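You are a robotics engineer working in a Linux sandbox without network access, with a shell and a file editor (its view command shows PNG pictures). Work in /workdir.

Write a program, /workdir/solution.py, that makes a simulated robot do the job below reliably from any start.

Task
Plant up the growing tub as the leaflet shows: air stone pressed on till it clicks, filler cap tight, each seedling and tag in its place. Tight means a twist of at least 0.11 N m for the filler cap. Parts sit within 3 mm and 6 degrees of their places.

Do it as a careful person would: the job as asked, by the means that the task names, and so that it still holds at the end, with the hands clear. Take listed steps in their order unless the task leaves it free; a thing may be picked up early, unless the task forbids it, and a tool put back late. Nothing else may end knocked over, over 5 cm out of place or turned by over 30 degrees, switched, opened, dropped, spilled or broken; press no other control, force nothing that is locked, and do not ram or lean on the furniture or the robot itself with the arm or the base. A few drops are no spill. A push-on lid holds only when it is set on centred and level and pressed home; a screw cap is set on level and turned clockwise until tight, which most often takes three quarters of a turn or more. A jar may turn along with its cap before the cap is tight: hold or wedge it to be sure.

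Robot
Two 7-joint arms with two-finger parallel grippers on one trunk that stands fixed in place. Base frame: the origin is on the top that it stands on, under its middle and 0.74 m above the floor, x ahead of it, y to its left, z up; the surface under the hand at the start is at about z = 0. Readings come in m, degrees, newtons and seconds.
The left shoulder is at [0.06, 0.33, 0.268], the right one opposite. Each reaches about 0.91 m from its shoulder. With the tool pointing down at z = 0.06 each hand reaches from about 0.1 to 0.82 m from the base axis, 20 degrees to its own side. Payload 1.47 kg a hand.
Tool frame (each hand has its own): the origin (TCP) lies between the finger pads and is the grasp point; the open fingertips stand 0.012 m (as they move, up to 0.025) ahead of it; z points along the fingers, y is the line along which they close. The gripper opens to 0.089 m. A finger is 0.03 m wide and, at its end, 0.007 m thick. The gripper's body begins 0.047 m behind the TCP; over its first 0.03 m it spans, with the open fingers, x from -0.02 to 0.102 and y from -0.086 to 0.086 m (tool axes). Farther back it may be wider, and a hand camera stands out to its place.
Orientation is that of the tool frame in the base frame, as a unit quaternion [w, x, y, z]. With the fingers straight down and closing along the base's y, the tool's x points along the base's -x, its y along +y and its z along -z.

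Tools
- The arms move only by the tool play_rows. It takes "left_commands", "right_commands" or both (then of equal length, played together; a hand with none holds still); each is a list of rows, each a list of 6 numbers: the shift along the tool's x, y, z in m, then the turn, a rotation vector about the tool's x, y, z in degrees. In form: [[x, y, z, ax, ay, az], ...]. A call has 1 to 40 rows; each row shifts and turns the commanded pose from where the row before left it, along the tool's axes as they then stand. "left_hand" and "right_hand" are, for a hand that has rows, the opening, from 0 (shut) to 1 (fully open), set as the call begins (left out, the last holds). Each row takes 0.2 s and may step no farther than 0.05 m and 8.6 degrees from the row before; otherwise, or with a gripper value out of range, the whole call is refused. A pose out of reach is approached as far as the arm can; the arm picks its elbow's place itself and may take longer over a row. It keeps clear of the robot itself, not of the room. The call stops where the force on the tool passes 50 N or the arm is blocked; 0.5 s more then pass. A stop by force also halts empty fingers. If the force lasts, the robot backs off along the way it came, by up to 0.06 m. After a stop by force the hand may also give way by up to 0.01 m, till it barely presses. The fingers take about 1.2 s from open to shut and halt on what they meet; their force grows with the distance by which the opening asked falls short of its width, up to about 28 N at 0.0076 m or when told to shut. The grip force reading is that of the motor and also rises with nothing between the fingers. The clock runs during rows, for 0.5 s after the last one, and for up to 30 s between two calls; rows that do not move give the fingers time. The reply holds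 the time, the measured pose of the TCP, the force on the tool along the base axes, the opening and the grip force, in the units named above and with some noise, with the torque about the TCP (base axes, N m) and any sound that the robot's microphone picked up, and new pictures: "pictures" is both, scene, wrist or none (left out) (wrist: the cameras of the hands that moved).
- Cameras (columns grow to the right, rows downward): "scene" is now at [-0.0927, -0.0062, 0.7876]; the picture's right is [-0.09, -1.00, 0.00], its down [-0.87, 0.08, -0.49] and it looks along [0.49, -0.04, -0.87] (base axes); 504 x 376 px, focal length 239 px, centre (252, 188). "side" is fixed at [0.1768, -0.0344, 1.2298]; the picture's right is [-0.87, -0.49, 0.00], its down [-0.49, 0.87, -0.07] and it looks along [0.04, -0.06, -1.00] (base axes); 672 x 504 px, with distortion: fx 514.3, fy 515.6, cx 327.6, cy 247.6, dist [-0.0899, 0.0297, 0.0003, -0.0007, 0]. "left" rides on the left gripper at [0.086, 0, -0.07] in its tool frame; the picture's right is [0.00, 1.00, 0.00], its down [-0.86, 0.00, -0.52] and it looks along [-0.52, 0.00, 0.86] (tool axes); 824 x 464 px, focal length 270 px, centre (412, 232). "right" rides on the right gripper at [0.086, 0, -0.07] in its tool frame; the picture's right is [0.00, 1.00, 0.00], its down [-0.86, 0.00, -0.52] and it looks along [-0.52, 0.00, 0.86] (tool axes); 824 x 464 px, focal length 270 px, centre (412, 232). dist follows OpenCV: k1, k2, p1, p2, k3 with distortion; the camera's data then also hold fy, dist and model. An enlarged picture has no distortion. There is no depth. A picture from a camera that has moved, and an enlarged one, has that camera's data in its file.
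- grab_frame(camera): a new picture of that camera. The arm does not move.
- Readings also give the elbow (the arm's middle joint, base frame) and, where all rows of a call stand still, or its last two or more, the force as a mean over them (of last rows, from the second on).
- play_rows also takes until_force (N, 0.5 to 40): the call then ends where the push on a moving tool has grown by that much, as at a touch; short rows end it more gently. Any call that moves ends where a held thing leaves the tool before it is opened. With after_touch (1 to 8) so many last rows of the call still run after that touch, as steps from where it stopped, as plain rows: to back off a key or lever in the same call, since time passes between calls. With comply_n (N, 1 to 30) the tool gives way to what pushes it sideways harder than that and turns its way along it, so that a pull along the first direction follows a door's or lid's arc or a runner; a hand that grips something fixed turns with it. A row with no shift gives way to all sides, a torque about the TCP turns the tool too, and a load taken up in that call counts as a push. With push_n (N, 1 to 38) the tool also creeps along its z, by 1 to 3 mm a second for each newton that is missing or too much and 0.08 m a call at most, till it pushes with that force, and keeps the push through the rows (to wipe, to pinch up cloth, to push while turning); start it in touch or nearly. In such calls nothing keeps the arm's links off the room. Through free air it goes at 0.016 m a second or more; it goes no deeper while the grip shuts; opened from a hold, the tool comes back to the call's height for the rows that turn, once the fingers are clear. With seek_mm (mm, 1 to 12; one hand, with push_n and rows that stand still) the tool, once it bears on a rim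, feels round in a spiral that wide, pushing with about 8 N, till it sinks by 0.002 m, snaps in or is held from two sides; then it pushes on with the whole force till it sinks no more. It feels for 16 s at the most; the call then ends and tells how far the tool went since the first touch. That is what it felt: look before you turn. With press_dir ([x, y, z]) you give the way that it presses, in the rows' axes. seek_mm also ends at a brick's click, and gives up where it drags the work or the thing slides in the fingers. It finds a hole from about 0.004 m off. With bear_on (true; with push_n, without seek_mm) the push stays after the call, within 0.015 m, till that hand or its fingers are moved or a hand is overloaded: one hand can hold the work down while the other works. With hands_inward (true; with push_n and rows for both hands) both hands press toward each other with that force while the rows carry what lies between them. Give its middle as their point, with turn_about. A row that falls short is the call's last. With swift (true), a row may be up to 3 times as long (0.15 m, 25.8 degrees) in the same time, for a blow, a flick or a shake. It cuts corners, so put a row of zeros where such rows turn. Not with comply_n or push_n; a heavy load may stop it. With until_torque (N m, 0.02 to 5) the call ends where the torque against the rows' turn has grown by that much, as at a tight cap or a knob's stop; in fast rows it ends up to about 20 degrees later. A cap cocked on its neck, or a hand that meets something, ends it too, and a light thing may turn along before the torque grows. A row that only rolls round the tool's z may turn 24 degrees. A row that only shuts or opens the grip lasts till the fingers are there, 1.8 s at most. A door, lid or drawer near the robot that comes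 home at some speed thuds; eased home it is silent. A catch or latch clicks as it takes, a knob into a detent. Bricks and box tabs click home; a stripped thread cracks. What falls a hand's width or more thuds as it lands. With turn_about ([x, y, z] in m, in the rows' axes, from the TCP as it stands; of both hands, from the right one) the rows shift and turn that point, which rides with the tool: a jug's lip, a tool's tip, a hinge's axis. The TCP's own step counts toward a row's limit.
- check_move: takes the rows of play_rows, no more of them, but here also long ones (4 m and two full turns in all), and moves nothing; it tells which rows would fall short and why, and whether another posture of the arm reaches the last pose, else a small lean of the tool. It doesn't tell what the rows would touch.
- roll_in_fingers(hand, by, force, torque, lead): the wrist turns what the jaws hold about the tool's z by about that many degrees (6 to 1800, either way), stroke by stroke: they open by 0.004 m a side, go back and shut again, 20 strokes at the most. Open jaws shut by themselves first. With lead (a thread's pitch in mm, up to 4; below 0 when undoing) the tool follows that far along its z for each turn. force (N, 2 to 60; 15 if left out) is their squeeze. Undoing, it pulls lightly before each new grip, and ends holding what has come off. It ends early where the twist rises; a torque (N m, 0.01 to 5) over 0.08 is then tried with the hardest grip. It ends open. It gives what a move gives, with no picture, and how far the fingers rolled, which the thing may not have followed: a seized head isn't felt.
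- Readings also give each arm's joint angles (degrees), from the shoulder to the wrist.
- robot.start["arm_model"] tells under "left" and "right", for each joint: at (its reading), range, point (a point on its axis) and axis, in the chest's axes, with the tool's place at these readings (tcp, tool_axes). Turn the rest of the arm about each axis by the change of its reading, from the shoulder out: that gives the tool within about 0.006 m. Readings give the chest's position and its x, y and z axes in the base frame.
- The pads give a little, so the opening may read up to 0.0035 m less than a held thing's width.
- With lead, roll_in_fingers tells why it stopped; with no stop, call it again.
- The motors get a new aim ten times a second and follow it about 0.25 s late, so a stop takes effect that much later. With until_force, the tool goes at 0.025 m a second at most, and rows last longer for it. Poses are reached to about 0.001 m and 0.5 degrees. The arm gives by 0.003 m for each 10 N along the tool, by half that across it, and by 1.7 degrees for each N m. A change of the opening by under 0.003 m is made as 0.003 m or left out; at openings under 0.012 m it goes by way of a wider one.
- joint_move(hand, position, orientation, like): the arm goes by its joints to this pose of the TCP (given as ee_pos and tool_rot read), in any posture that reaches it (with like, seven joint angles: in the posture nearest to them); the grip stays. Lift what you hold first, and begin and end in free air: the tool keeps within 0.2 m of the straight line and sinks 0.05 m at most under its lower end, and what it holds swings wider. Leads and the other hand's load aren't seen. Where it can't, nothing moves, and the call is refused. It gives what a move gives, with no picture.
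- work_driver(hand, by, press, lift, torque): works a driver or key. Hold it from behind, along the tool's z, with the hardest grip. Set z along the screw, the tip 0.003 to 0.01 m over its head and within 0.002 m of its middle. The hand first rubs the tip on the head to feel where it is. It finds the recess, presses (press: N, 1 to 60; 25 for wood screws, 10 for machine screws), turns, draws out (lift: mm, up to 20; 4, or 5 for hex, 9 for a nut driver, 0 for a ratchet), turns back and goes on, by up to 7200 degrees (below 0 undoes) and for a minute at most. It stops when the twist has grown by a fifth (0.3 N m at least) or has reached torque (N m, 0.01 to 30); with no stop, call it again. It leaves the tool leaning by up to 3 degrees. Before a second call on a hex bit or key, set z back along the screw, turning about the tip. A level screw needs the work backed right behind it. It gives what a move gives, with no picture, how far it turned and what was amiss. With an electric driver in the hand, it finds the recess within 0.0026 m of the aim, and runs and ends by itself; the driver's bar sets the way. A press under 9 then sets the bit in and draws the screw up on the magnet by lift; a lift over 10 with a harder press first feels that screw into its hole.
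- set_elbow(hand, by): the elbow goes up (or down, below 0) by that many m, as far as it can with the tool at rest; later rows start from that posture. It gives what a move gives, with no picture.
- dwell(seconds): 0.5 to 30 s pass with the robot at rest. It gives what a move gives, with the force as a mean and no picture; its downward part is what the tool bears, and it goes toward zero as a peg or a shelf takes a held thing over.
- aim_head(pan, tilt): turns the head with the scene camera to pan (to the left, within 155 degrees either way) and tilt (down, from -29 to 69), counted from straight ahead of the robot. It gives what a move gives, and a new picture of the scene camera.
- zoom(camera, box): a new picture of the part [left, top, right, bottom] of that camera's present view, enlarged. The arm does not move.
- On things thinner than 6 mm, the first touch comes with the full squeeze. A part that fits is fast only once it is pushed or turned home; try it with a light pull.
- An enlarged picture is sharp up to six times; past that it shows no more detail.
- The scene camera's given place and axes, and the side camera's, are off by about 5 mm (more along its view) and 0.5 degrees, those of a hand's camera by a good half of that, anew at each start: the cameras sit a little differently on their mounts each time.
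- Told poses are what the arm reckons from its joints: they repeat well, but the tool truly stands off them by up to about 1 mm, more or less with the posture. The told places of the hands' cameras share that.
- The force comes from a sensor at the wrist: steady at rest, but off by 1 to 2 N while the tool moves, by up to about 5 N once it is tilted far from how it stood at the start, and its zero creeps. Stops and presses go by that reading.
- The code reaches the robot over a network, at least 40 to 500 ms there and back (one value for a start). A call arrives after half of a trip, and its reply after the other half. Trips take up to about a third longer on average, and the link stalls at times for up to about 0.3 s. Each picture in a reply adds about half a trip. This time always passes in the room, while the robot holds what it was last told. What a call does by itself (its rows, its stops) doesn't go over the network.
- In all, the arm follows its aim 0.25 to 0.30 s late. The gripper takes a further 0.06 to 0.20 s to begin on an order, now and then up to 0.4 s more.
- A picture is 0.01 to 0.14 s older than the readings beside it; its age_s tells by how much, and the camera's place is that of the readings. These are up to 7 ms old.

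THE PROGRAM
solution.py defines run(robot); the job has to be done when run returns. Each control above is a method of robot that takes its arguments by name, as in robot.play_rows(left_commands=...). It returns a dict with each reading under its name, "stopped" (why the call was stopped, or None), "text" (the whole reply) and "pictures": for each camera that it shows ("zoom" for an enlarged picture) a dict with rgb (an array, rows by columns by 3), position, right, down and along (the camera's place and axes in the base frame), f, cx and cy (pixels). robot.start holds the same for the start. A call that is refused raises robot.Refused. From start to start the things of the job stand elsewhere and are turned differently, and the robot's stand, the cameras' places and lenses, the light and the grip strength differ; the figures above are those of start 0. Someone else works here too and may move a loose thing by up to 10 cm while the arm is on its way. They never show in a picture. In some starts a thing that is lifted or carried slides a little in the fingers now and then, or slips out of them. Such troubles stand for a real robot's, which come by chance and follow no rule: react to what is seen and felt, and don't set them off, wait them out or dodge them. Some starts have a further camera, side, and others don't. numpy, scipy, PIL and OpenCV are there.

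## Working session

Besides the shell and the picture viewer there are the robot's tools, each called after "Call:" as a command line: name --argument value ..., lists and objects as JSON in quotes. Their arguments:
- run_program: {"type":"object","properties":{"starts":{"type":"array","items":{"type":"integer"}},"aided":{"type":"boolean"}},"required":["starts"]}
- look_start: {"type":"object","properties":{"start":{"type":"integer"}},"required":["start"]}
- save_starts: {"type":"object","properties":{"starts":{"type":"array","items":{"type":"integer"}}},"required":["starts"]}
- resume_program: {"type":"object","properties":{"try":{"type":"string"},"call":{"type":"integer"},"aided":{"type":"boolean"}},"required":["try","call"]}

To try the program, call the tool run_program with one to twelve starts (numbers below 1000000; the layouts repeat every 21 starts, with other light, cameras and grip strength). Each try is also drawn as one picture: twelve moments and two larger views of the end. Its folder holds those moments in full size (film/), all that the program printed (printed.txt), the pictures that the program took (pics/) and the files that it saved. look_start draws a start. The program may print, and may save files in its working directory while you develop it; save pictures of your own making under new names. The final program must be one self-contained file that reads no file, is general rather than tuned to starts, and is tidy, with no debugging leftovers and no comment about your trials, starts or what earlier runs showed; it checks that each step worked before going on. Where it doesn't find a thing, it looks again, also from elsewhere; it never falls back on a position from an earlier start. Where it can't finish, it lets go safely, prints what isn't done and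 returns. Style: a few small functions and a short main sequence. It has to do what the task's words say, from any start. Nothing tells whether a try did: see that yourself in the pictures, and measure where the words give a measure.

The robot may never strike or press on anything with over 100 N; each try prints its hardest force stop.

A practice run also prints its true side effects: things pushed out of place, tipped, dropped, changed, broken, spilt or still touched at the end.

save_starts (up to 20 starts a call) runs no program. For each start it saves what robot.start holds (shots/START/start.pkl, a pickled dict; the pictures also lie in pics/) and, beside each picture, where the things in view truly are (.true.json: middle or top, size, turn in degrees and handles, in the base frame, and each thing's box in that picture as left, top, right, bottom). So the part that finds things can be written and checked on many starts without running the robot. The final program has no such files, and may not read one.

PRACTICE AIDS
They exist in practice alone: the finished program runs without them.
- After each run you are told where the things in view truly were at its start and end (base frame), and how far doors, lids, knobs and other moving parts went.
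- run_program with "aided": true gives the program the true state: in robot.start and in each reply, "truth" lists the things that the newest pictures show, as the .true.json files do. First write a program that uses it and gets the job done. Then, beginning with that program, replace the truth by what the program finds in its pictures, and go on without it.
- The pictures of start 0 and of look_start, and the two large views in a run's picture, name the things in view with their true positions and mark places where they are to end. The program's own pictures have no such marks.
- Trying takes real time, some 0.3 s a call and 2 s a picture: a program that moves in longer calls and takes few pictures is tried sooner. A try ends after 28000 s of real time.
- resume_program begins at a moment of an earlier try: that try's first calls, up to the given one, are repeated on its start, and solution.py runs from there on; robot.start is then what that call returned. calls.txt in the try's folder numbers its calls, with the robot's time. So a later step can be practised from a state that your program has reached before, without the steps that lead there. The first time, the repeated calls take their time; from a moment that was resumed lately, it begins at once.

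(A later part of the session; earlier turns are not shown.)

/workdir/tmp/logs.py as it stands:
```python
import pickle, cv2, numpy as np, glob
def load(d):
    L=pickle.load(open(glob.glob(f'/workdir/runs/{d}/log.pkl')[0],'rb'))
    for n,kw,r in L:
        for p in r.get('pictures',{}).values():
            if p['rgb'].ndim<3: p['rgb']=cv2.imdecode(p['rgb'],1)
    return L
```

```bash
cd /workdir && cat src/f_plan.py src/g_find.py
```

```text
# ---------------------------------------------------------------- planning

AMPLE = 0.012
TURNS = np.arange(0, 360, 15)
SWINGS = (0, -25, 25, -50, 50, -85, 85)


@dataclass
class Carry:
    """One way to take a thing to a seat: the grip in the thing's frame and the postures above both ends."""
    score: float
    arm: Arm
    grip: np.ndarray
    first: np.ndarray
    last: np.ndarray
    seat: Thing


def grips(kind, lean, floor):
    """Tool poses on a part, all round it, that keep the fingertips above a height on it."""
    dip = 0.008 * np.cos(np.radians(lean)) + 0.015 * abs(np.sin(np.radians(lean)))
    height = max(kind.grip_height + 0.006, floor + dip)
    return np.array([pose(0, 0, height, turn, -lean, 180) @ pose(z=0.008 - tip_length(kind.width))
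                     for turn in (TURNS[::12] if kind in (ORANGE, WHITE) else TURNS)])


def stances(room, arm, tools, gap, without=None):
    """For each tool pose, the best posture above it and a score for the free space on the way down."""
    swings = np.repeat(SWINGS, len(tools))
    low = np.tile(tools, (len(SWINGS), 1, 1))
    high = at_height(low, HOVER)
    above, reached = arm.inverse(high, arm.guess(high, swings))
    below, also_reached = arm.inverse(low, above)
    score = np.where(reached & also_reached, AMPLE, -1)
    for Q in (above, below):
        spare = np.minimum(Q - EASY_RANGE[0], EASY_RANGE[1] - Q).min(1)
        score = np.minimum.reduce([score, room.margin(arm, Q, gap, without), spare * 0.001])
    score -= 4e-5 * np.abs(swings) + 1e-5 * np.abs(above[:, 6])
    best = score.reshape(len(SWINGS), -1).argmax(0) * len(tools) + np.arange(len(tools))
    return above[best], score[best]


def best_carry(room, thing, source, seat, leans):
    """The best single carry from a pose to a seat, with either arm."""
    kind, options = thing.kind, []
    for lean, arm in itertools.product(leans, room.arms):
        if max(apart(arm.foot, source), apart(arm.foot, seat.pose)) > 0.85:
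            continue
        holds = grips(kind, lean, kind.grip_height if seat.base else 0.005)
        first, taking = stances(room, arm, source @ holds, kind.width + 0.027, thing)
        last, setting = stances(room, arm, seat.pose @ holds, kind.width + 0.016, thing)
        spins = (np.arange(len(holds)) - np.arange(len(holds))[:, None]) * 360 // len(holds)
        score = np.minimum(taking[:, None], setting) + 0.1 * (taking[:, None] + setting) - 1e-3 * abs(lean) ** 0.4
        score[(spins % 180 != 0) & (not kind.round)] = -1
        i, j = np.unravel_index(score.argmax(), score.shape)
        options.append(Carry(score[i, j], arm, holds[i], first[i], last[j],
                             Thing(kind, seat.offset @ pose(yaw=spins[i, j]), seat.base)))
        if score[i, j] > AMPLE - 1e-3 * abs(lean) ** 0.4:
            break
    return max(options, key=lambda carry: carry.score, default=None)


def stopovers(room, thing, goal):
    """Free seats where a thing can be set down to be taken anew, handiest first."""
    if thing.kind in (ORANGE, WHITE):
        seats = [Thing(thing.kind, pose(*slot, 0.014), room.all(LID)[0]) for slot in SLOTS]
        return [seat for seat in seats if all(apart(seat.pose, other.pose) > 0.02 for other in room.things)]
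    places = grid((0.35, room.end + 0.58), 0.25, 0.5, 0, 0.025).reshape(-1, 3)
    space = ground_gap(places, room.blocks(thing)) - norm(thing.kind.outlines[0][0][:, :2], axis=1).max()
    seats = []
    for arm in sorted(room.arms, key=lambda arm: apart(arm.foot, thing.pose)):
        reach = norm(places - arm.foot[:3, 3], axis=1)
        worth = np.minimum(space, 0.06) - 0.1 * norm(places - (thing.pose + goal)[:3, 3] / 2, axis=1)
        worth[(space < 0.02) | (reach < 0.24) | (reach > 0.6)] = -1
        for _ in range(3):
            best = places[worth.argmax()]
            seats += [Thing(thing.kind, pose(*best))] * bool(worth.max() > -1)
            worth[norm(places - best, axis=1) < 0.1] = -1
    return seats


def plan(room, thing, seat):
    """The next carry that brings a thing to its seat, straight or by a stopover."""
    leans = (0, 12, -12, 24, -24, 36, -36, -42, 48, 58)
    last_leans = leans if thing.kind in (ORANGE, WHITE) else leans[:1] if thing.kind in (STONE, CAP) else leans[:3]
    options = [best_carry(room, thing, thing.pose, seat, last_leans)]
    for stopover in stopovers(room, thing, seat.pose):
        if any(carry and carry.score > 0.006 for carry in options):
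            break
        onward = best_carry(room, thing, stopover.pose, seat, last_leans)
        carry = onward and onward.score > 0 and best_carry(room, thing, thing.pose, stopover, leans)
        if carry:
            carry.score = min(carry.score + 0.003, onward.score) - 0.003
            options.append(carry)
    options = [carry for carry in options if carry and carry.score > -0.006]
    if not options:
        raise Setback(f"no arm can take the {thing.kind.name} to its place")
    return max(options, key=lambda carry: carry.score)


# ---------------------------------------------------------------- finding things

def level_spread(kind, play=0.01):
    """How far a fit may move something that stands level."""
    return [play, play, 0, 0 if kind.round else 400 * play, 0, 0]


def bare_outlines(room, thing):
    """A thing's outlines, without the holes that pots now fill."""
    filled = [pot.offset[:2, 3] for pot in room.all(POT) if pot.base is thing]
    return [(body, name) for body, name in thing.kind.outlines
            if all(norm(body.mean(0)[:2] - hole) > 0.01 for hole in filled)]


def locate(room, thing, views):
    """Measure a thing where it is thought to stand."""
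    T, share = fit(views, bare_outlines(room, thing), thing.pose, level_spread(thing.kind), 0.01)
    NOTE("locate", thing, T, share)
    if share < 0.35:
        raise Setback(f"the {thing.kind.name} is not where it was")
    thing.offset = T


def explore(room):
    """Look over the whole bench with both hand cameras."""
    views = []
    for arm in reversed(room.arms):
        own = []
        for posture in room.lookouts(arm, (60, 35, 10, -20)) + [arm.rest]:
            room.travel(arm, posture)
            own.append(room.look(arm))
        bench = grid((0.25, 0.3 * arm.foot[1, 3]), 0.2, 0.33, 0, 0.01)
        arm.grey = arm.grey + np.nanmedian([view.colours(bench) for view in own], axis=(0, 1, 2))
        views += own
    return views


def take_stock(room, things, views):
    """Put each thing that nothing carries where its mark shows best and no other stands."""
    taken = list(room.fixtures)
    for kind in (TUB, LID, LEAFLET, HOLDER, CAP, STONE, GREEN, PURPLE, POT):
        wanted = [thing for thing in things if thing.kind is kind and not thing.base]
        found = wanted and candidates(kind, views, (0.32, room.end + 0.56), 0.39, 0.58, wanted[0].pose[2, 3])
        for thing in wanted:
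            T = next((T for score, T in found if score > 0.55 and ground_gap(T[None, :3, 3], taken) > 0.012), None)
            if T is None:
                raise Setback(f"a {kind.name} is not in sight")
            if kind is not LEAFLET and T[:3, 0] @ thing.pose[:3, 0] < 0:
                T = T @ pose(yaw=180)
            thing.offset = fit(views, bare_outlines(room, thing), T, level_spread(kind), 0.012)[0]
            taken += thing.blocks()


def list_tags(holder, views):
    """The holder's four tags; the two redder ones are the orange ones."""
    places = [pose(x, 0, 0.012) for x in (-0.072, -0.024, 0.024, 0.072)]
    head = grid((0, 0), 0.01, 0.01, 0, 0.004)[..., [0, 2, 1]] + [0, 0, 0.053]
    redness = [np.nanmedian([hue("red", view.colours(moved(holder.pose @ place, head))) for view in views])
               for place in places]
    return [Thing(ORANGE if rank >= 2 else WHITE, place, holder)
            for place, rank in zip(places, np.argsort(np.argsort(redness)))]


def calibrate(room, arm, far_views):
    """Learn how a hand's camera sits, from pictures of the tub or the lid taken all round."""
    thing = min(room.all(TUB, LID), key=lambda thing: apart(arm.foot, thing.pose) + 0.15 * (thing.kind is LID))
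    low = np.array([thing.pose @ pose(0, 0, thing.kind.height + 0.07, turn, 0, 180) for turn in TURNS])
    postures, scores = stances(room, arm, low, FULL_GAP)
    usable = sorted(np.flatnonzero(scores > min(0.005, scores.max() - 0.002)), key=lambda i: postures[i, 6])
    views = []
    for i in (usable[0], usable[len(usable) // 2], usable[-1]):
        room.travel(arm, postures[i])
        views.append(room.look(arm))
        arm.lower(low[i])
        views.append(room.look(arm))
        arm.rise()
    own = [view for view in far_views if view.arm is arm]
    thing.offset, share = fit(views + own, thing.kind.outlines, thing.pose, level_spread(thing.kind), 0.01, arm)
    NOTE("calibrate", thing, thing.pose, share, arm.mount)
    return views


def face_tube(tub, views):
    """Turn the tub's frame so that its air tube leads off along +y."""
    ridges = []
    for side in (1, -1):
        strip = hue("bright", mosaic(views, moved(tub.pose, grid((0, 0.038 * side), 0.014, 0.016, 0.009, 0.002))))
        ridges.append(np.nanmean(strip[3:-3].max(0) - np.maximum(strip[0], strip[-1])))
    tub.offset = tub.offset @ pose(yaw=180 * int(np.argmax(ridges)))
    NOTE("tube", tub, tub.pose, *ridges)


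def survey(room):
    """Find all parts and calibrate both cameras."""
    kinds = [TUB, LID, LEAFLET, HOLDER, CAP, STONE] + [GREEN, PURPLE] * 2 + [POT] * 4
    things = [Thing(kind, pose()) for kind in kinds]
    views = explore(room)
    take_stock(room, things, views)
    room.things, room.unexplored = things + list_tags(things[3], views), []
    close_views = [view for arm in room.arms for view in calibrate(room, arm, views)]
    face_tube(things[0], close_views)
```

```bash
cd /workdir && cat src/h_steps.py tmp/dbg.py tmp/ed.py tmp/sv.py
```

```text
# ---------------------------------------------------------------- handling

NEAR = 0.042
SLACK = {CAP: 0.011, GREEN: 0.008, PURPLE: 0.008, STONE: 0.005}


def holds(arm, kind):
    return abs(arm.read("finger_gap") - kind.width) < min(0.005, 0.6 * kind.width)


def check_hold(arm, kind):
    if not holds(arm, kind):
        raise Setback(f"the {kind.name} is not in the fingers")


def grip_seen(arm, kind, grip, view):
    """The grip as the picture shows it: the part may have slid or tipped between the fingers."""
    outlines = [(moved(inv(grip), body), None) for body, name in kind.outlines]
    T, share = fit([view], outlines, arm.tool, [0.003, 0.0005, 0.003, 3 * (kind is LID), 4, 0], 0.005)
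    NOTE("in hand", Thing(kind, arm.tool @ inv(grip)), T @ inv(grip), share)
    return grip


def take(room, thing, carry):
    """Go down over a thing, measuring it on the way, and lift it."""
    arm, kind, views = carry.arm, thing.kind, []
    room.travel(arm, carry.first)
    for rise in (kind.height - kind.grip_height + 0.02, 0):
        views.append(room.look(arm))
        locate(room, thing.base or thing, views)
        if arm.lower(pose(z=rise) @ thing.pose @ carry.grip, gap=kind.width + 0.027) > 0.003:
            raise Setback(f"something is in the way above the {kind.name}")
    arm.play([STILL], gap=0)
    check_hold(arm, kind)
    arm.rise()
    check_hold(arm, kind)


def bring(room, thing, carry):
    """Carry the held thing over its seat and lower it till it touches."""
    arm, kind, seat, grip, views = carry.arm, thing.kind, carry.seat, carry.grip, []
    footprint = silhouette(kind.outlines[0][0], np.array([0, 0, 99]), 24)[0] * [1, 1, 0]
    room.travel(arm, carry.last, thing, [np.c_[moved(inv(grip), footprint), np.full(24, 0.01)]])
    for rise in (NEAR, -0.004):
        check_hold(arm, kind)
        views.append(room.look(arm))
        if seat.base and kind is not LID:
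            locate(room, seat.base, views)
        grip = grip_seen(arm, kind, grip, views[-1])
        short = arm.lower(pose(z=rise) @ seat.pose @ grip, 2 if kind in (ORANGE, WHITE) else 4) + rise
    check_hold(arm, kind)
    NOTE("short", seat, arm.tool @ inv(grip), short * 1000)
    if short > SLACK.get(kind, 0.003):
        raise Setback(f"the {kind.name} does not go down into its place")


def press_home(arm):
    for force in (22, 32):
        if "heard: snap" in arm.play([STILL] * 12, push_n=force)["text"]:
            return
    raise Setback("the air stone did not click")


def screw_tight(arm):
    for _ in range(3):
        reply = arm.call("roll_in_fingers", hand=arm.side, by=900, force=20, torque=0.17, lead=3)
        NOTE(reply["text"][:400])
        if "torque asked for" in reply["text"]:
            return
    raise Setback("the filler cap did not get tight")


def check_seat(room, arm, thing, seat):
    """Look whether a thing sits where it was put."""
    view = room.look(arm)
    thing.offset, thing.base = seat.offset, seat.base
    if seat.base and thing.kind is not LID:
        locate(room, seat.base, [view])
    T, share = fit([view], thing.kind.outlines, thing.pose, level_spread(thing.kind), 0.006)
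    NOTE("check", thing, T, share)
    if thing.kind is LID and seat.base:
        tub = seat.base
        thing.offset, thing.base = T @ pose(yaw=heading(seat.offset[:3, 0])), None
        tub.offset, tub.base = pose(z=-seat.offset[2, 3]), thing


def release(arm):
    arm.play([STILL] * 2, gap=arm.read("finger_gap") + 0.016)
    arm.rise()


def transfer(room, thing, carry):
    """Carry out one carry; if the thing will not go in, put it back where it was."""
    arm, kind, seat = carry.arm, thing.kind, carry.seat
    if kind is LID and seat.base:
        room.travel(arm, carry.last)
        locate(room, seat.base, [room.look(arm)])
    take(room, thing, carry)
    try:
        bring(room, thing, carry)
        if kind is STONE and seat.base:
            press_home(arm)
    except Setback:
        if holds(arm, kind):
            arm.rise()
            bring(room, thing, replace(carry, last=carry.first, seat=replace(thing)))
        raise
    if kind is CAP and seat.base:
        screw_tight(arm)
        arm.rise()
    else:
        release(arm)
    check_seat(room, arm, thing, seat)


def regroup(room):
    """Let go, and find everything anew."""
    for arm in room.arms:
        if arm.tool[2, 3] < 0.35:
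            release(arm)
    take_stock(room, room.things, explore(room))


def fill(room, seat, done):
    for _ in range(4):
        try:
            spare = [thing for thing in room.all(seat.kind) if thing not in done]
            thing = min(spare, key=lambda thing: apart(thing.pose, seat.pose))
            carry = plan(room, thing, seat)
            NOTE("CARRY", thing.kind.name, carry.arm.side, np.degrees(np.arcsin(carry.grip[2, 0])), carry.score * 1000)
            transfer(room, thing, carry)
            if apart(carry.seat.pose, seat.pose) < 0.001:
                return done.append(thing)
        except Setback as setback:
            print("SETBACK", setback)
            regroup(room)
            for t in REC.seen.values():
                if t["tilt"] > 5: print("   TILTED", t)
    raise Setback(f"the {seat.kind.name} is not in its place")


def seats(room):
    """The leaflet's steps, in order. The lid's frame has the air tube at +y once it is on."""
    tub, lid = room.all(TUB, LID)
    return ([Thing(STONE, pose(z=0.018), tub), Thing(LID, pose(z=0.075), tub), Thing(CAP, pose(z=0.025), lid)]
            + [Thing(POT, pose(x, y, -0.012), lid) for x, y in HOLES]
            + [Thing(PURPLE if y > 0 else GREEN, pose(x, y, -0.009), lid) for x, y in HOLES]
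            + [Thing(ORANGE if x > 0 else WHITE, pose(x, y, 0.014), lid) for x, y in SLOTS])


def run(robot):
    room = Room(robot)
    room.make_way()
    survey(room)
    done = []
    for seat in seats(room):
        fill(room, seat, done)
    for arm in room.arms:
        room.rest(arm)


# ---- test harness
import pickle, time, traceback, warnings
warnings.simplefilter('ignore')
LOG = []; NOTES = []; REC = None
_print = print; _file = open('notes.txt', 'w')
def print(*a, **k): _print(*a, file=_file, flush=True)
TN={'tub':'growing tub','lid':'tub lid','green seedling':'green basil seedling','purple seedling':'purple basil seedling','orange tag':'experiment tag','white tag':'control tag'}
def NOTE(what, *a):
    out = f'[{len(LOG) - 1}] {what}'
    if a and isinstance(a[0], Thing):
        th, T = a[0], a[1]; D = inv(th.pose) @ T; a = a[2:]
        NOTES.append((len(LOG) - 1, what, th.kind.name, th.pose.copy(), T.copy()))
        out += f' {th.kind.name} d={np.round((T - th.pose)[:3, 3] * 1e3, 1)} {heading(D[:3, 0]):.1f}/{tilt(T):.1f}'
        X = [t for t in (REC.truth or []) if t['name'] == TN.get(th.kind.name, th.kind.name)]
        if X and what != 'short':
            c = (T @ pose(0, 0.008 * (th.kind is TUB), th.kind.height / 2))[:3, 3]
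            t = min(X, key=lambda t: norm(c - t['centre'])); e = c - t['centre']
            out += f' ERR={np.round(e * 1e3, 1)} tilt {t["tilt"]}' + ('' if th.kind.round else f' yaw {wrapped(heading(T[:3, 0]) - t["yaw"], 180):.1f}')
    print(out, *[np.round(x, 4 if np.ndim(x) else 2) if not isinstance(x, str) else x for x in a], flush=True)
class Rec:
    def __init__(s, robot):
        s.seen = {}; s.r = robot; s.start = robot.start; s.Refused = robot.Refused
        LOG.append(('start', {}, robot.start)); s.truth = robot.start.get('truth')
    def __getattr__(s, name):
        def f(**kw):
            try: r = getattr(s.r, name)(**kw)
            except s.r.Refused as e:
                print('   REFUSED', name, e, kw.get('like')); raise
            q = dict(r)
            q['pictures'] = {k: dict(p, rgb=cv2.imencode('.jpg', p['rgb'], [1, 95, cv2.IMWRITE_JPEG_SAMPLING_FACTOR, cv2.IMWRITE_JPEG_SAMPLING_FACTOR_444])[1]) for k, p in r.get('pictures', {}).items()}
            LOG.append((name, kw, q)); s.truth = r.get('truth') or s.truth; s.seen.update({(t['name'], round(t['centre'][0], 2), round(t['centre'][1], 2)): t for t in r.get('truth', [])})
            extra = [l[:150] for l in r.get('text', '').split('\n') if 'heard' in l or 'reach' in l or 'left the' in l]
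            if r.get('stopped') or extra: print('     [%d] t=%s' % (len(LOG) - 1, r.get('t')), name, str(r.get('stopped')).split(': ', 1)[-1][:45], [e for e in extra if e[:7] != 'stopped'])
            return r
        return f
_run = run
def run(robot):
    global REC
    REC = Rec(robot); t0 = time.time()
    try: _run(REC)
    except Exception: print(traceback.format_exc())
    finally:
        pickle.dump(LOG, open('log.pkl', 'wb')); pickle.dump(NOTES, open('notes.pkl', 'wb'))
        _print('calls', len(LOG), 't', LOG[-1][2].get('t'), 'real', round(time.time() - t0))
def sub(f,a,b):
    f='/workdir/'+f; t=open(f).read(); assert a in t,(f,a); open(f,'w').write(t.replace(a,b))
def cut(f,a,b,new):
    f='/workdir/'+f; t=open(f).read(); i=t.index(a); j=t.index(b,i+1) if b else len(t); open(f,'w').write(t[:i]+new+t[j:])
import sys,types,glob,warnings,time; sys.path.insert(0,'/workdir/tmp')
from logs import *; from truths import truth; from PIL import Image
warnings.simplefilter('ignore')
for f in sorted(glob.glob('/workdir/src/*.py')): exec(compile(open(f).read(),f,'exec'))
def replay(d,upto=None):
    """room and all views of a run"""
    L=load(d); st=L[0][2]; room=Room(types.SimpleNamespace(start=st)); rd=room.arms[0].readings; V=[]
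    for i,(n,kw,r) in enumerate(L[:upto]):
        rd.update(r)
        for a in room.arms:
            if a.side in r.get('pictures',{}): V.append(room.view(a,r['pictures'][a.side])); V[-1].i=i; V[-1].truth=r.get('truth',[]); V[-1].gap=a.read('finger_gap')
    return room,V,L
def survey(s):
    room,V,L=replay(sorted(glob.glob(f'/workdir/runs/01[12]_start{s}'))[-1].split('/')[-1])
    for a in room.arms:
        c=np.concatenate([v.colours(grid((.25,a.foot[1,3]*.3),.2,.33,0,.01)).reshape(-1,3) for v in V if v.arm is a]); a.grey=np.nanmedian(c,0)
    tr={}
    for n,kw,r in L:
        for t in r.get('truth',[]): tr[(t['name'],tuple(np.round(t['centre'],2)))]=t
    return room,V,list(tr.values())
END=[-.55,-.85,-.55,-.85,-.45,-.65,-.45,-.85,-.65,-.75,-.55,-.85,-.85,-.55,-.75,-.55,-.55,-.45,-.45,-.85,-.45]
NAMES={'tub':'growing tub','lid':'tub lid','green seedling':'green basil seedling','purple seedling':'purple basil seedling','orange tag':'experiment tag','white tag':'control tag'}
def picture(v,items=(),dim=True):
    im=(np.exp(v.layers[...,:3])-8).clip(0,255).astype(np.uint8)
    if dim: im[v.layers[...,3]<9]=im[v.layers[...,3]<9]*.75+20
    im=np.ascontiguousarray(im)
    for outl,T in items:
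        for body,name in outl:
            P,_=silhouette(moved(T,body),v.camera()[:3,3],90); uv=v.project(P)
            for q in uv[np.abs(uv).max(1)<3000]: cv2.rectangle(im,(int(round(q[0])),int(round(q[1]))),(int(round(q[0])),int(round(q[1]))),(0,255,0),-1)
    return im
def sheet(ims,cols=4,sc=1,fn='/workdir/tmp/m.png'):
    ims=[cv2.resize(im,None,fx=sc,fy=sc,interpolation=cv2.INTER_AREA if sc<1 else cv2.INTER_NEAREST) for im in ims]
    while len(ims)%cols: ims.append(ims[0]*0)
    Image.fromarray(np.vstack([np.hstack(ims[i:i+cols]) for i in range(0,len(ims),cols)])).save(fn)
K={k.name:k for k in (TUB,LID,LEAFLET,HOLDER,CAP,STONE,GREEN,PURPLE,POT,ORANGE,WHITE)}
def NOTE(*a): pass
def full(d):
    """replay with mounts and notes"""
    import re,os
    room,V,L=replay(d); N=pickle.load(open(f'/workdir/runs/{d}/notes.pkl','rb'))
    f=f'/workdir/runs/{d}/notes.txt'; f=f if os.path.exists(f) else f'/workdir/runs/{d}/printed.txt'
    ms=[np.array(re.findall(r'\[([^\[]*)\]\s*$',l)[0].split(),float) for l in open(f) if ' calibrate ' in l]
    for a,m in zip(room.arms,ms): a.mount=m
    return room,{v.i:v for v in V},L,N
def crop(v,T,items=(),h=80):
    c=v.project(T[None,:3,3])[0].astype(int); im=np.pad(picture(v,items),((300,300),(300,300),(0,0)))
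    return im[c[1]+300-h:c[1]+300+h,c[0]+300-h:c[0]+300+h]
```

Call:
run_program --starts '[0,2,4,11,13,6]' --aided true

```text
start 0: the program ran to its end; ended at 183 s after 101 calls; force stops 0; side effects: none; picture: runs/018_start0/film.png
truly, at the start (base frame, m): growing tub middle [0.328, -0.049, 0.043], turned -99.0 degrees; tub lid middle [0.361, 0.358, 0.02], turned -96.0 degrees; green basil seedling middle [0.132, -0.205, 0.039], turned -134.0 degrees; control tag middle [0.458, -0.385, 0.046], turned -88.0 degrees; net pot middle [0.322, -0.328, 0.018], turned -133.0 degrees; green basil seedling middle [0.314, -0.457, 0.039], turned 106.0 degrees; experiment tag middle [0.454, -0.289, 0.046], turned -88.0 degrees; net pot middle [0.406, -0.521, 0.018], turned -78.0 degrees; purple basil seedling middle [0.527, -0.29, 0.039], turned 132.0 degrees; control tag middle [0.456, -0.337, 0.046], turned -88.0 degrees; net pot middle [0.584, -0.404, 0.018], turned 109.0 degrees; purple basil seedling middle [0.217, -0.289, 0.039], turned -162.0 degrees; experiment tag middle [0.46, -0.433, 0.046], turned -88.0 degrees; air stone middle [0.124, 0.02, 0.015], turned 170.0 degrees; filler cap middle [0.213, 0.353, 0.009], turned -175.0 degrees; tub leaflet middle [0.593, -0.021, 0.133], turned -93.0 degrees
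truly, at the end (base frame, m): growing tub middle [0.328, -0.049, 0.043], turned -99.0 degrees; tub lid middle [0.361, 0.358, 0.02], turned -96.0 degrees; net pot middle [0.138, -0.503, 0.018], turned -137.0 degrees; green basil seedling middle [0.132, -0.205, 0.039], turned -134.0 degrees; control tag middle [0.458, -0.385, 0.046], turned -88.0 degrees; net pot middle [0.322, -0.328, 0.018], turned -133.0 degrees; green basil seedling middle [0.314, -0.457, 0.039], turned 106.0 degrees; experiment tag middle [0.454, -0.289, 0.046], turned -88.0 degrees; net pot middle [0.406, -0.521, 0.018], turned -78.0 degrees; purple basil seedling middle [0.527, -0.29, 0.039], turned 132.0 degrees; control tag middle [0.456, -0.337, 0.046], turned -88.0 degrees; net pot middle [0.584, -0.404, 0.018], turned 109.0 degrees; purple basil seedling middle [0.217, -0.289, 0.039], turned -162.0 degrees; experiment tag middle [0.46, -0.433, 0.046], turned -88.0 degrees; air stone middle [0.251, -0.048, 0.021], turned 30.0 degrees; filler cap middle [0.213, 0.353, 0.009], turned -175.0 degrees
calls 102 t None real 431

start 2: the program ran to its end; ended at 602 s after 285 calls; force stops 0; side effects: none; picture: runs/018_start2/film.png
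truly, at the start (base frame, m): growing tub middle [0.332, 0.065, 0.043], turned -171.0 degrees; tub lid middle [0.414, 0.385, 0.02], turned -178.0 degrees; net pot middle [0.193, -0.115, 0.018], turned 179.0 degrees; green basil seedling middle [0.264, -0.385, 0.039], turned 26.0 degrees; control tag middle [0.455, -0.374, 0.046], turned -90.0 degrees; net pot middle [0.357, -0.243, 0.018], turned 84.0 degrees; green basil seedling middle [0.334, -0.163, 0.039], turned -154.0 degrees; experiment tag middle [0.455, -0.278, 0.046], turned -90.0 degrees; net pot middle [0.176, -0.354, 0.018], turned 7.0 degrees; purple basil seedling middle [0.397, -0.318, 0.039], turned -28.0 degrees; control tag middle [0.455, -0.326, 0.046], turned -90.0 degrees; net pot middle [0.162, -0.231, 0.018], turned -148.0 degrees; purple basil seedling middle [0.633, -0.319, 0.039], turned 118.0 degrees; experiment tag middle [0.455, -0.422, 0.046], turned -90.0 degrees; air stone middle [0.255, 0.253, 0.015], turned 107.0 degrees; filler cap middle [0.165, 0.256, 0.009], turned -153.0 degrees
truly, at the end (base frame, m): growing tub middle [0.332, 0.066, 0.043], turned -171.0 degrees; tub lid middle [0.331, 0.073, 0.095], turned -171.0 degrees; net pot middle [0.193, -0.115, 0.018], turned 179.0 degrees; green basil seedling middle [0.264, -0.385, 0.039], turned 26.0 degrees; control tag middle [0.455, -0.374, 0.046], turned -90.0 degrees; net pot middle [0.357, -0.243, 0.018], turned 84.0 degrees; green basil seedling middle [0.334, -0.163, 0.039], turned -154.0 degrees; experiment tag middle [0.455, -0.278, 0.046], turned -90.0 degrees; net pot middle [0.176, -0.354, 0.018], turned 7.0 degrees; purple basil seedling middle [0.397, -0.318, 0.039], turned -28.0 degrees; control tag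 middle [0.455, -0.326, 0.046], turned -90.0 degrees; net pot middle [0.162, -0.231, 0.018], turned -148.0 degrees; purple basil seedling middle [0.633, -0.319, 0.039], turned 118.0 degrees; experiment tag middle [0.455, -0.422, 0.046], turned -90.0 degrees; air stone middle [0.331, 0.073, 0.033], turned 56.0 degrees; filler cap middle [0.304, 0.257, 0.009], turned -122.0 degrees
calls 286 t None real 1354

start 4: the program ran to its end; ended at 663 s after 351 calls; force stops 0; side effects: none; picture: runs/018_start4/film.png
truly, at the start (base frame, m): growing tub middle [0.288, 0.142, 0.043], turned -96.0 degrees; tub lid middle [0.494, 0.447, 0.02], turned -19.0 degrees; net pot middle [0.549, -0.236, 0.018], turned -111.0 degrees; green basil seedling middle [0.332, -0.187, 0.039], turned -87.0 degrees; control tag middle [0.457, -0.273, 0.046], turned -94.0 degrees; net pot middle [0.183, -0.147, 0.018], turned 15.0 degrees; green basil seedling middle [0.618, -0.328, 0.039], turned 73.0 degrees; experiment tag middle [0.464, -0.178, 0.046], turned -94.0 degrees; net pot middle [0.063, -0.223, 0.018], turned -167.0 degrees; purple basil seedling middle [0.135, 0.023, 0.039], turned 82.0 degrees; control tag middle [0.46, -0.225, 0.046], turned -94.0 degrees; net pot middle [0.292, -0.387, 0.018], turned 107.0 degrees; purple basil seedling middle [0.332, -0.279, 0.039], turned -125.0 degrees; experiment tag middle [0.453, -0.321, 0.046], turned -94.0 degrees; air stone middle [0.438, 0.196, 0.015], turned -171.0 degrees; filler cap middle [0.279, 0.524, 0.009], turned -128.0 degrees
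truly, at the end (base frame, m): growing tub middle [0.316, 0.219, 0.043], turned -95.0 degrees; tub lid middle [0.497, 0.447, 0.02], turned -16.0 degrees; net pot middle [0.549, -0.236, 0.018], turned -111.0 degrees; green basil seedling middle [0.332, -0.187, 0.039], turned -87.0 degrees; control tag middle [0.457, -0.273, 0.046], turned -94.0 degrees; net pot middle [0.183, -0.147, 0.018], turned 15.0 degrees; green basil seedling middle [0.618, -0.328, 0.039], turned 73.0 degrees; experiment tag middle [0.464, -0.178, 0.046], turned -94.0 degrees; net pot middle [0.063, -0.223, 0.018], turned -167.0 degrees; purple basil seedling middle [0.135, 0.023, 0.039], turned 82.0 degrees; control tag middle [0.46, -0.225, 0.046], turned -94.0 degrees; net pot middle [0.292, -0.387, 0.018], turned 107.0 degrees; purple basil seedling middle [0.332, -0.279, 0.039], turned -125.0 degrees; experiment tag middle [0.453, -0.321, 0.046], turned -94.0 degrees; air stone middle [0.309, 0.22, 0.033], turned 113.0 degrees; filler cap middle [0.279, 0.524, 0.009], turned -128.0 degrees
calls 352 t None real 1341

start 11: the program ran to its end; ended at 619 s after 299 calls; force stops 0; side effects: none; picture: runs/018_start11/film.png
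truly, at the start (base frame, m): growing tub middle [0.289, -0.289, 0.043], turned -88.0 degrees; tub lid middle [0.43, 0.082, 0.02], turned -153.0 degrees; net pot middle [0.263, -0.561, 0.018], turned 103.0 degrees; green basil seedling middle [0.309, -0.49, 0.039], turned -52.0 degrees; control tag middle [0.428, -0.674, 0.046], turned -96.0 degrees; net pot middle [0.523, -0.646, 0.018], turned 141.0 degrees; green basil seedling middle [0.293, -0.762, 0.039], turned 82.0 degrees; experiment tag middle [0.438, -0.578, 0.046], turned -96.0 degrees; net pot middle [0.095, -0.534, 0.018], turned -78.0 degrees; purple basil seedling middle [0.347, -0.583, 0.039], turned -118.0 degrees; control tag middle [0.433, -0.626, 0.046], turned -96.0 degrees; net pot middle [0.529, -0.735, 0.018], turned 17.0 degrees; purple basil seedling middle [0.449, -0.22, 0.039], turned 136.0 degrees; experiment tag middle [0.424, -0.721, 0.046], turned -96.0 degrees; air stone middle [0.171, -0.081, 0.015], turned -177.0 degrees; filler cap middle [0.169, 0.007, 0.009], turned -34.0 degrees
truly, at the end (base frame, m): growing tub middle [0.289, -0.29, 0.043], turned -88.0 degrees; tub lid middle [0.435, 0.08, 0.02], turned -159.0 degrees; net pot middle [0.263, -0.561, 0.018], turned 103.0 degrees; green basil seedling middle [0.309, -0.49, 0.039], turned -52.0 degrees; control tag middle [0.428, -0.674, 0.046], turned -96.0 degrees; net pot middle [0.523, -0.646, 0.018], turned 141.0 degrees; green basil seedling middle [0.293, -0.762, 0.039], turned 82.0 degrees; experiment tag middle [0.438, -0.578, 0.046], turned -96.0 degrees; net pot middle [0.095, -0.534, 0.018], turned -78.0 degrees; purple basil seedling middle [0.347, -0.583, 0.039], turned -118.0 degrees; control tag middle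 [0.433, -0.626, 0.046], turned -96.0 degrees; net pot middle [0.529, -0.735, 0.018], turned 17.0 degrees; purple basil seedling middle [0.449, -0.22, 0.039], turned 136.0 degrees; experiment tag middle [0.424, -0.721, 0.046], turned -96.0 degrees; air stone middle [0.281, -0.29, 0.033], turned -146.0 degrees; filler cap middle [0.169, 0.007, 0.009], turned -34.0 degrees
calls 300 t None real 1239

start 13: the program ran to its end; ended at 669 s after 366 calls; force stops 0; side effects: none; picture: runs/018_start13/film.png
truly, at the start (base frame, m): growing tub middle [0.308, -0.01, 0.043], turned -90.0 degrees; tub lid middle [0.345, 0.363, 0.02], turned -4.0 degrees; net pot middle [0.148, -0.109, 0.018], turned 145.0 degrees; green basil seedling middle [0.375, -0.295, 0.039], turned -10.0 degrees; control tag middle [0.528, -0.386, 0.046], turned -91.0 degrees; net pot middle [0.182, -0.248, 0.018], turned -167.0 degrees; green basil seedling middle [0.179, -0.468, 0.039], turned 80.0 degrees; experiment tag middle [0.53, -0.29, 0.046], turned -91.0 degrees; net pot middle [0.375, -0.475, 0.018], turned -72.0 degrees; purple basil seedling middle [0.25, -0.422, 0.039], turned -159.0 degrees; control tag middle [0.529, -0.338, 0.046], turned -91.0 degrees; net pot middle [0.282, -0.232, 0.018], turned -94.0 degrees; purple basil seedling middle [0.3, -0.329, 0.039], turned -133.0 degrees; experiment tag middle [0.527, -0.434, 0.046], turned -91.0 degrees; air stone middle [0.229, 0.219, 0.015], turned 76.0 degrees; filler cap middle [0.344, 0.218, 0.009], turned 23.0 degrees
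truly, at the end (base frame, m): growing tub middle [0.308, -0.01, 0.043], turned -90.0 degrees; tub lid middle [0.3, -0.011, 0.095], turned -90.0 degrees; net pot middle [0.148, -0.109, 0.018], turned 145.0 degrees; green basil seedling middle [0.375, -0.295, 0.039], turned -10.0 degrees; control tag middle [0.528, -0.386, 0.046], turned -91.0 degrees; net pot middle [0.182, -0.248, 0.018], turned -167.0 degrees; green basil seedling middle [0.179, -0.468, 0.039], turned 80.0 degrees; experiment tag middle [0.53, -0.29, 0.046], turned -91.0 degrees; net pot middle [0.375, -0.475, 0.018], turned -72.0 degrees; purple basil seedling middle [0.25, -0.422, 0.039], turned -159.0 degrees; control tag middle [0.529, -0.338, 0.046], turned -91.0 degrees; net pot middle [0.282, -0.232, 0.018], turned -94.0 degrees; purple basil seedling middle [0.3, -0.329, 0.039], turned -133.0 degrees; experiment tag middle [0.527, -0.434, 0.046], turned -91.0 degrees; air stone middle [0.3, -0.01, 0.033], turned 108.0 degrees; filler cap middle [0.347, 0.214, 0.009], turned 20.0 degrees
calls 367 t None real 1497

start 6: the program ran to its end; ended at 1533 s after 708 calls; force stops 0; side effects: none; picture: runs/018_start6/film.png
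truly, at the start (base frame, m): growing tub middle [0.357, 0.061, 0.043], turned 92.0 degrees; tub lid middle [0.396, 0.435, 0.02], turned 170.0 degrees; net pot middle [0.539, -0.252, 0.018], turned -154.0 degrees; green basil seedling middle [0.144, -0.048, 0.039], turned 175.0 degrees; control tag middle [0.455, -0.274, 0.046], turned -90.0 degrees; net pot middle [0.181, -0.164, 0.018], turned 91.0 degrees; green basil seedling middle [0.285, -0.211, 0.039], turned 65.0 degrees; experiment tag middle [0.455, -0.178, 0.046], turned -90.0 degrees; net pot middle [0.338, -0.304, 0.018], turned 46.0 degrees; purple basil seedling middle [0.238, -0.276, 0.039], turned -18.0 degrees; control tag middle [0.455, -0.226, 0.046], turned -90.0 degrees; net pot middle [0.052, -0.198, 0.018], turned -6.0 degrees; purple basil seedling middle [0.237, -0.347, 0.039], turned -67.0 degrees; experiment tag middle [0.455, -0.322, 0.046], turned -90.0 degrees; air stone middle [0.132, 0.407, 0.015], turned -145.0 degrees; filler cap middle [0.156, 0.215, 0.009], turned 18.0 degrees
truly, at the end (base frame, m): growing tub middle [0.357, 0.061, 0.043], turned 92.0 degrees; tub lid middle [0.366, 0.062, 0.095], turned 92.0 degrees; net pot middle [0.407, 0.128, 0.081], turned -136.0 degrees; green basil seedling middle [0.408, 0.126, 0.105], turned -135.0 degrees; control tag middle [0.455, -0.274, 0.046], turned -90.0 degrees; net pot middle [0.321, 0.127, 0.081], turned 45.0 degrees; green basil seedling middle [0.411, -0.005, 0.105], turned 84.0 degrees; experiment tag middle [0.455, -0.178, 0.046], turned -90.0 degrees; net pot middle [0.326, -0.006, 0.081], turned 79.0 degrees; purple basil seedling middle [0.323, 0.129, 0.105], turned 179.0 degrees; control tag middle [0.455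, -0.226, 0.046], turned -90.0 degrees; net pot middle [0.412, -0.004, 0.081], turned 27.0 degrees; purple basil seedling middle [0.328, -0.007, 0.105], turned -21.0 degrees; experiment tag middle [0.455, -0.322, 0.046], turned -90.0 degrees; air stone middle [0.365, 0.061, 0.033], turned 172.0 degrees; filler cap middle [0.366, 0.062, 0.109], turned 27.0 degrees
calls 709 t None real 3583
```

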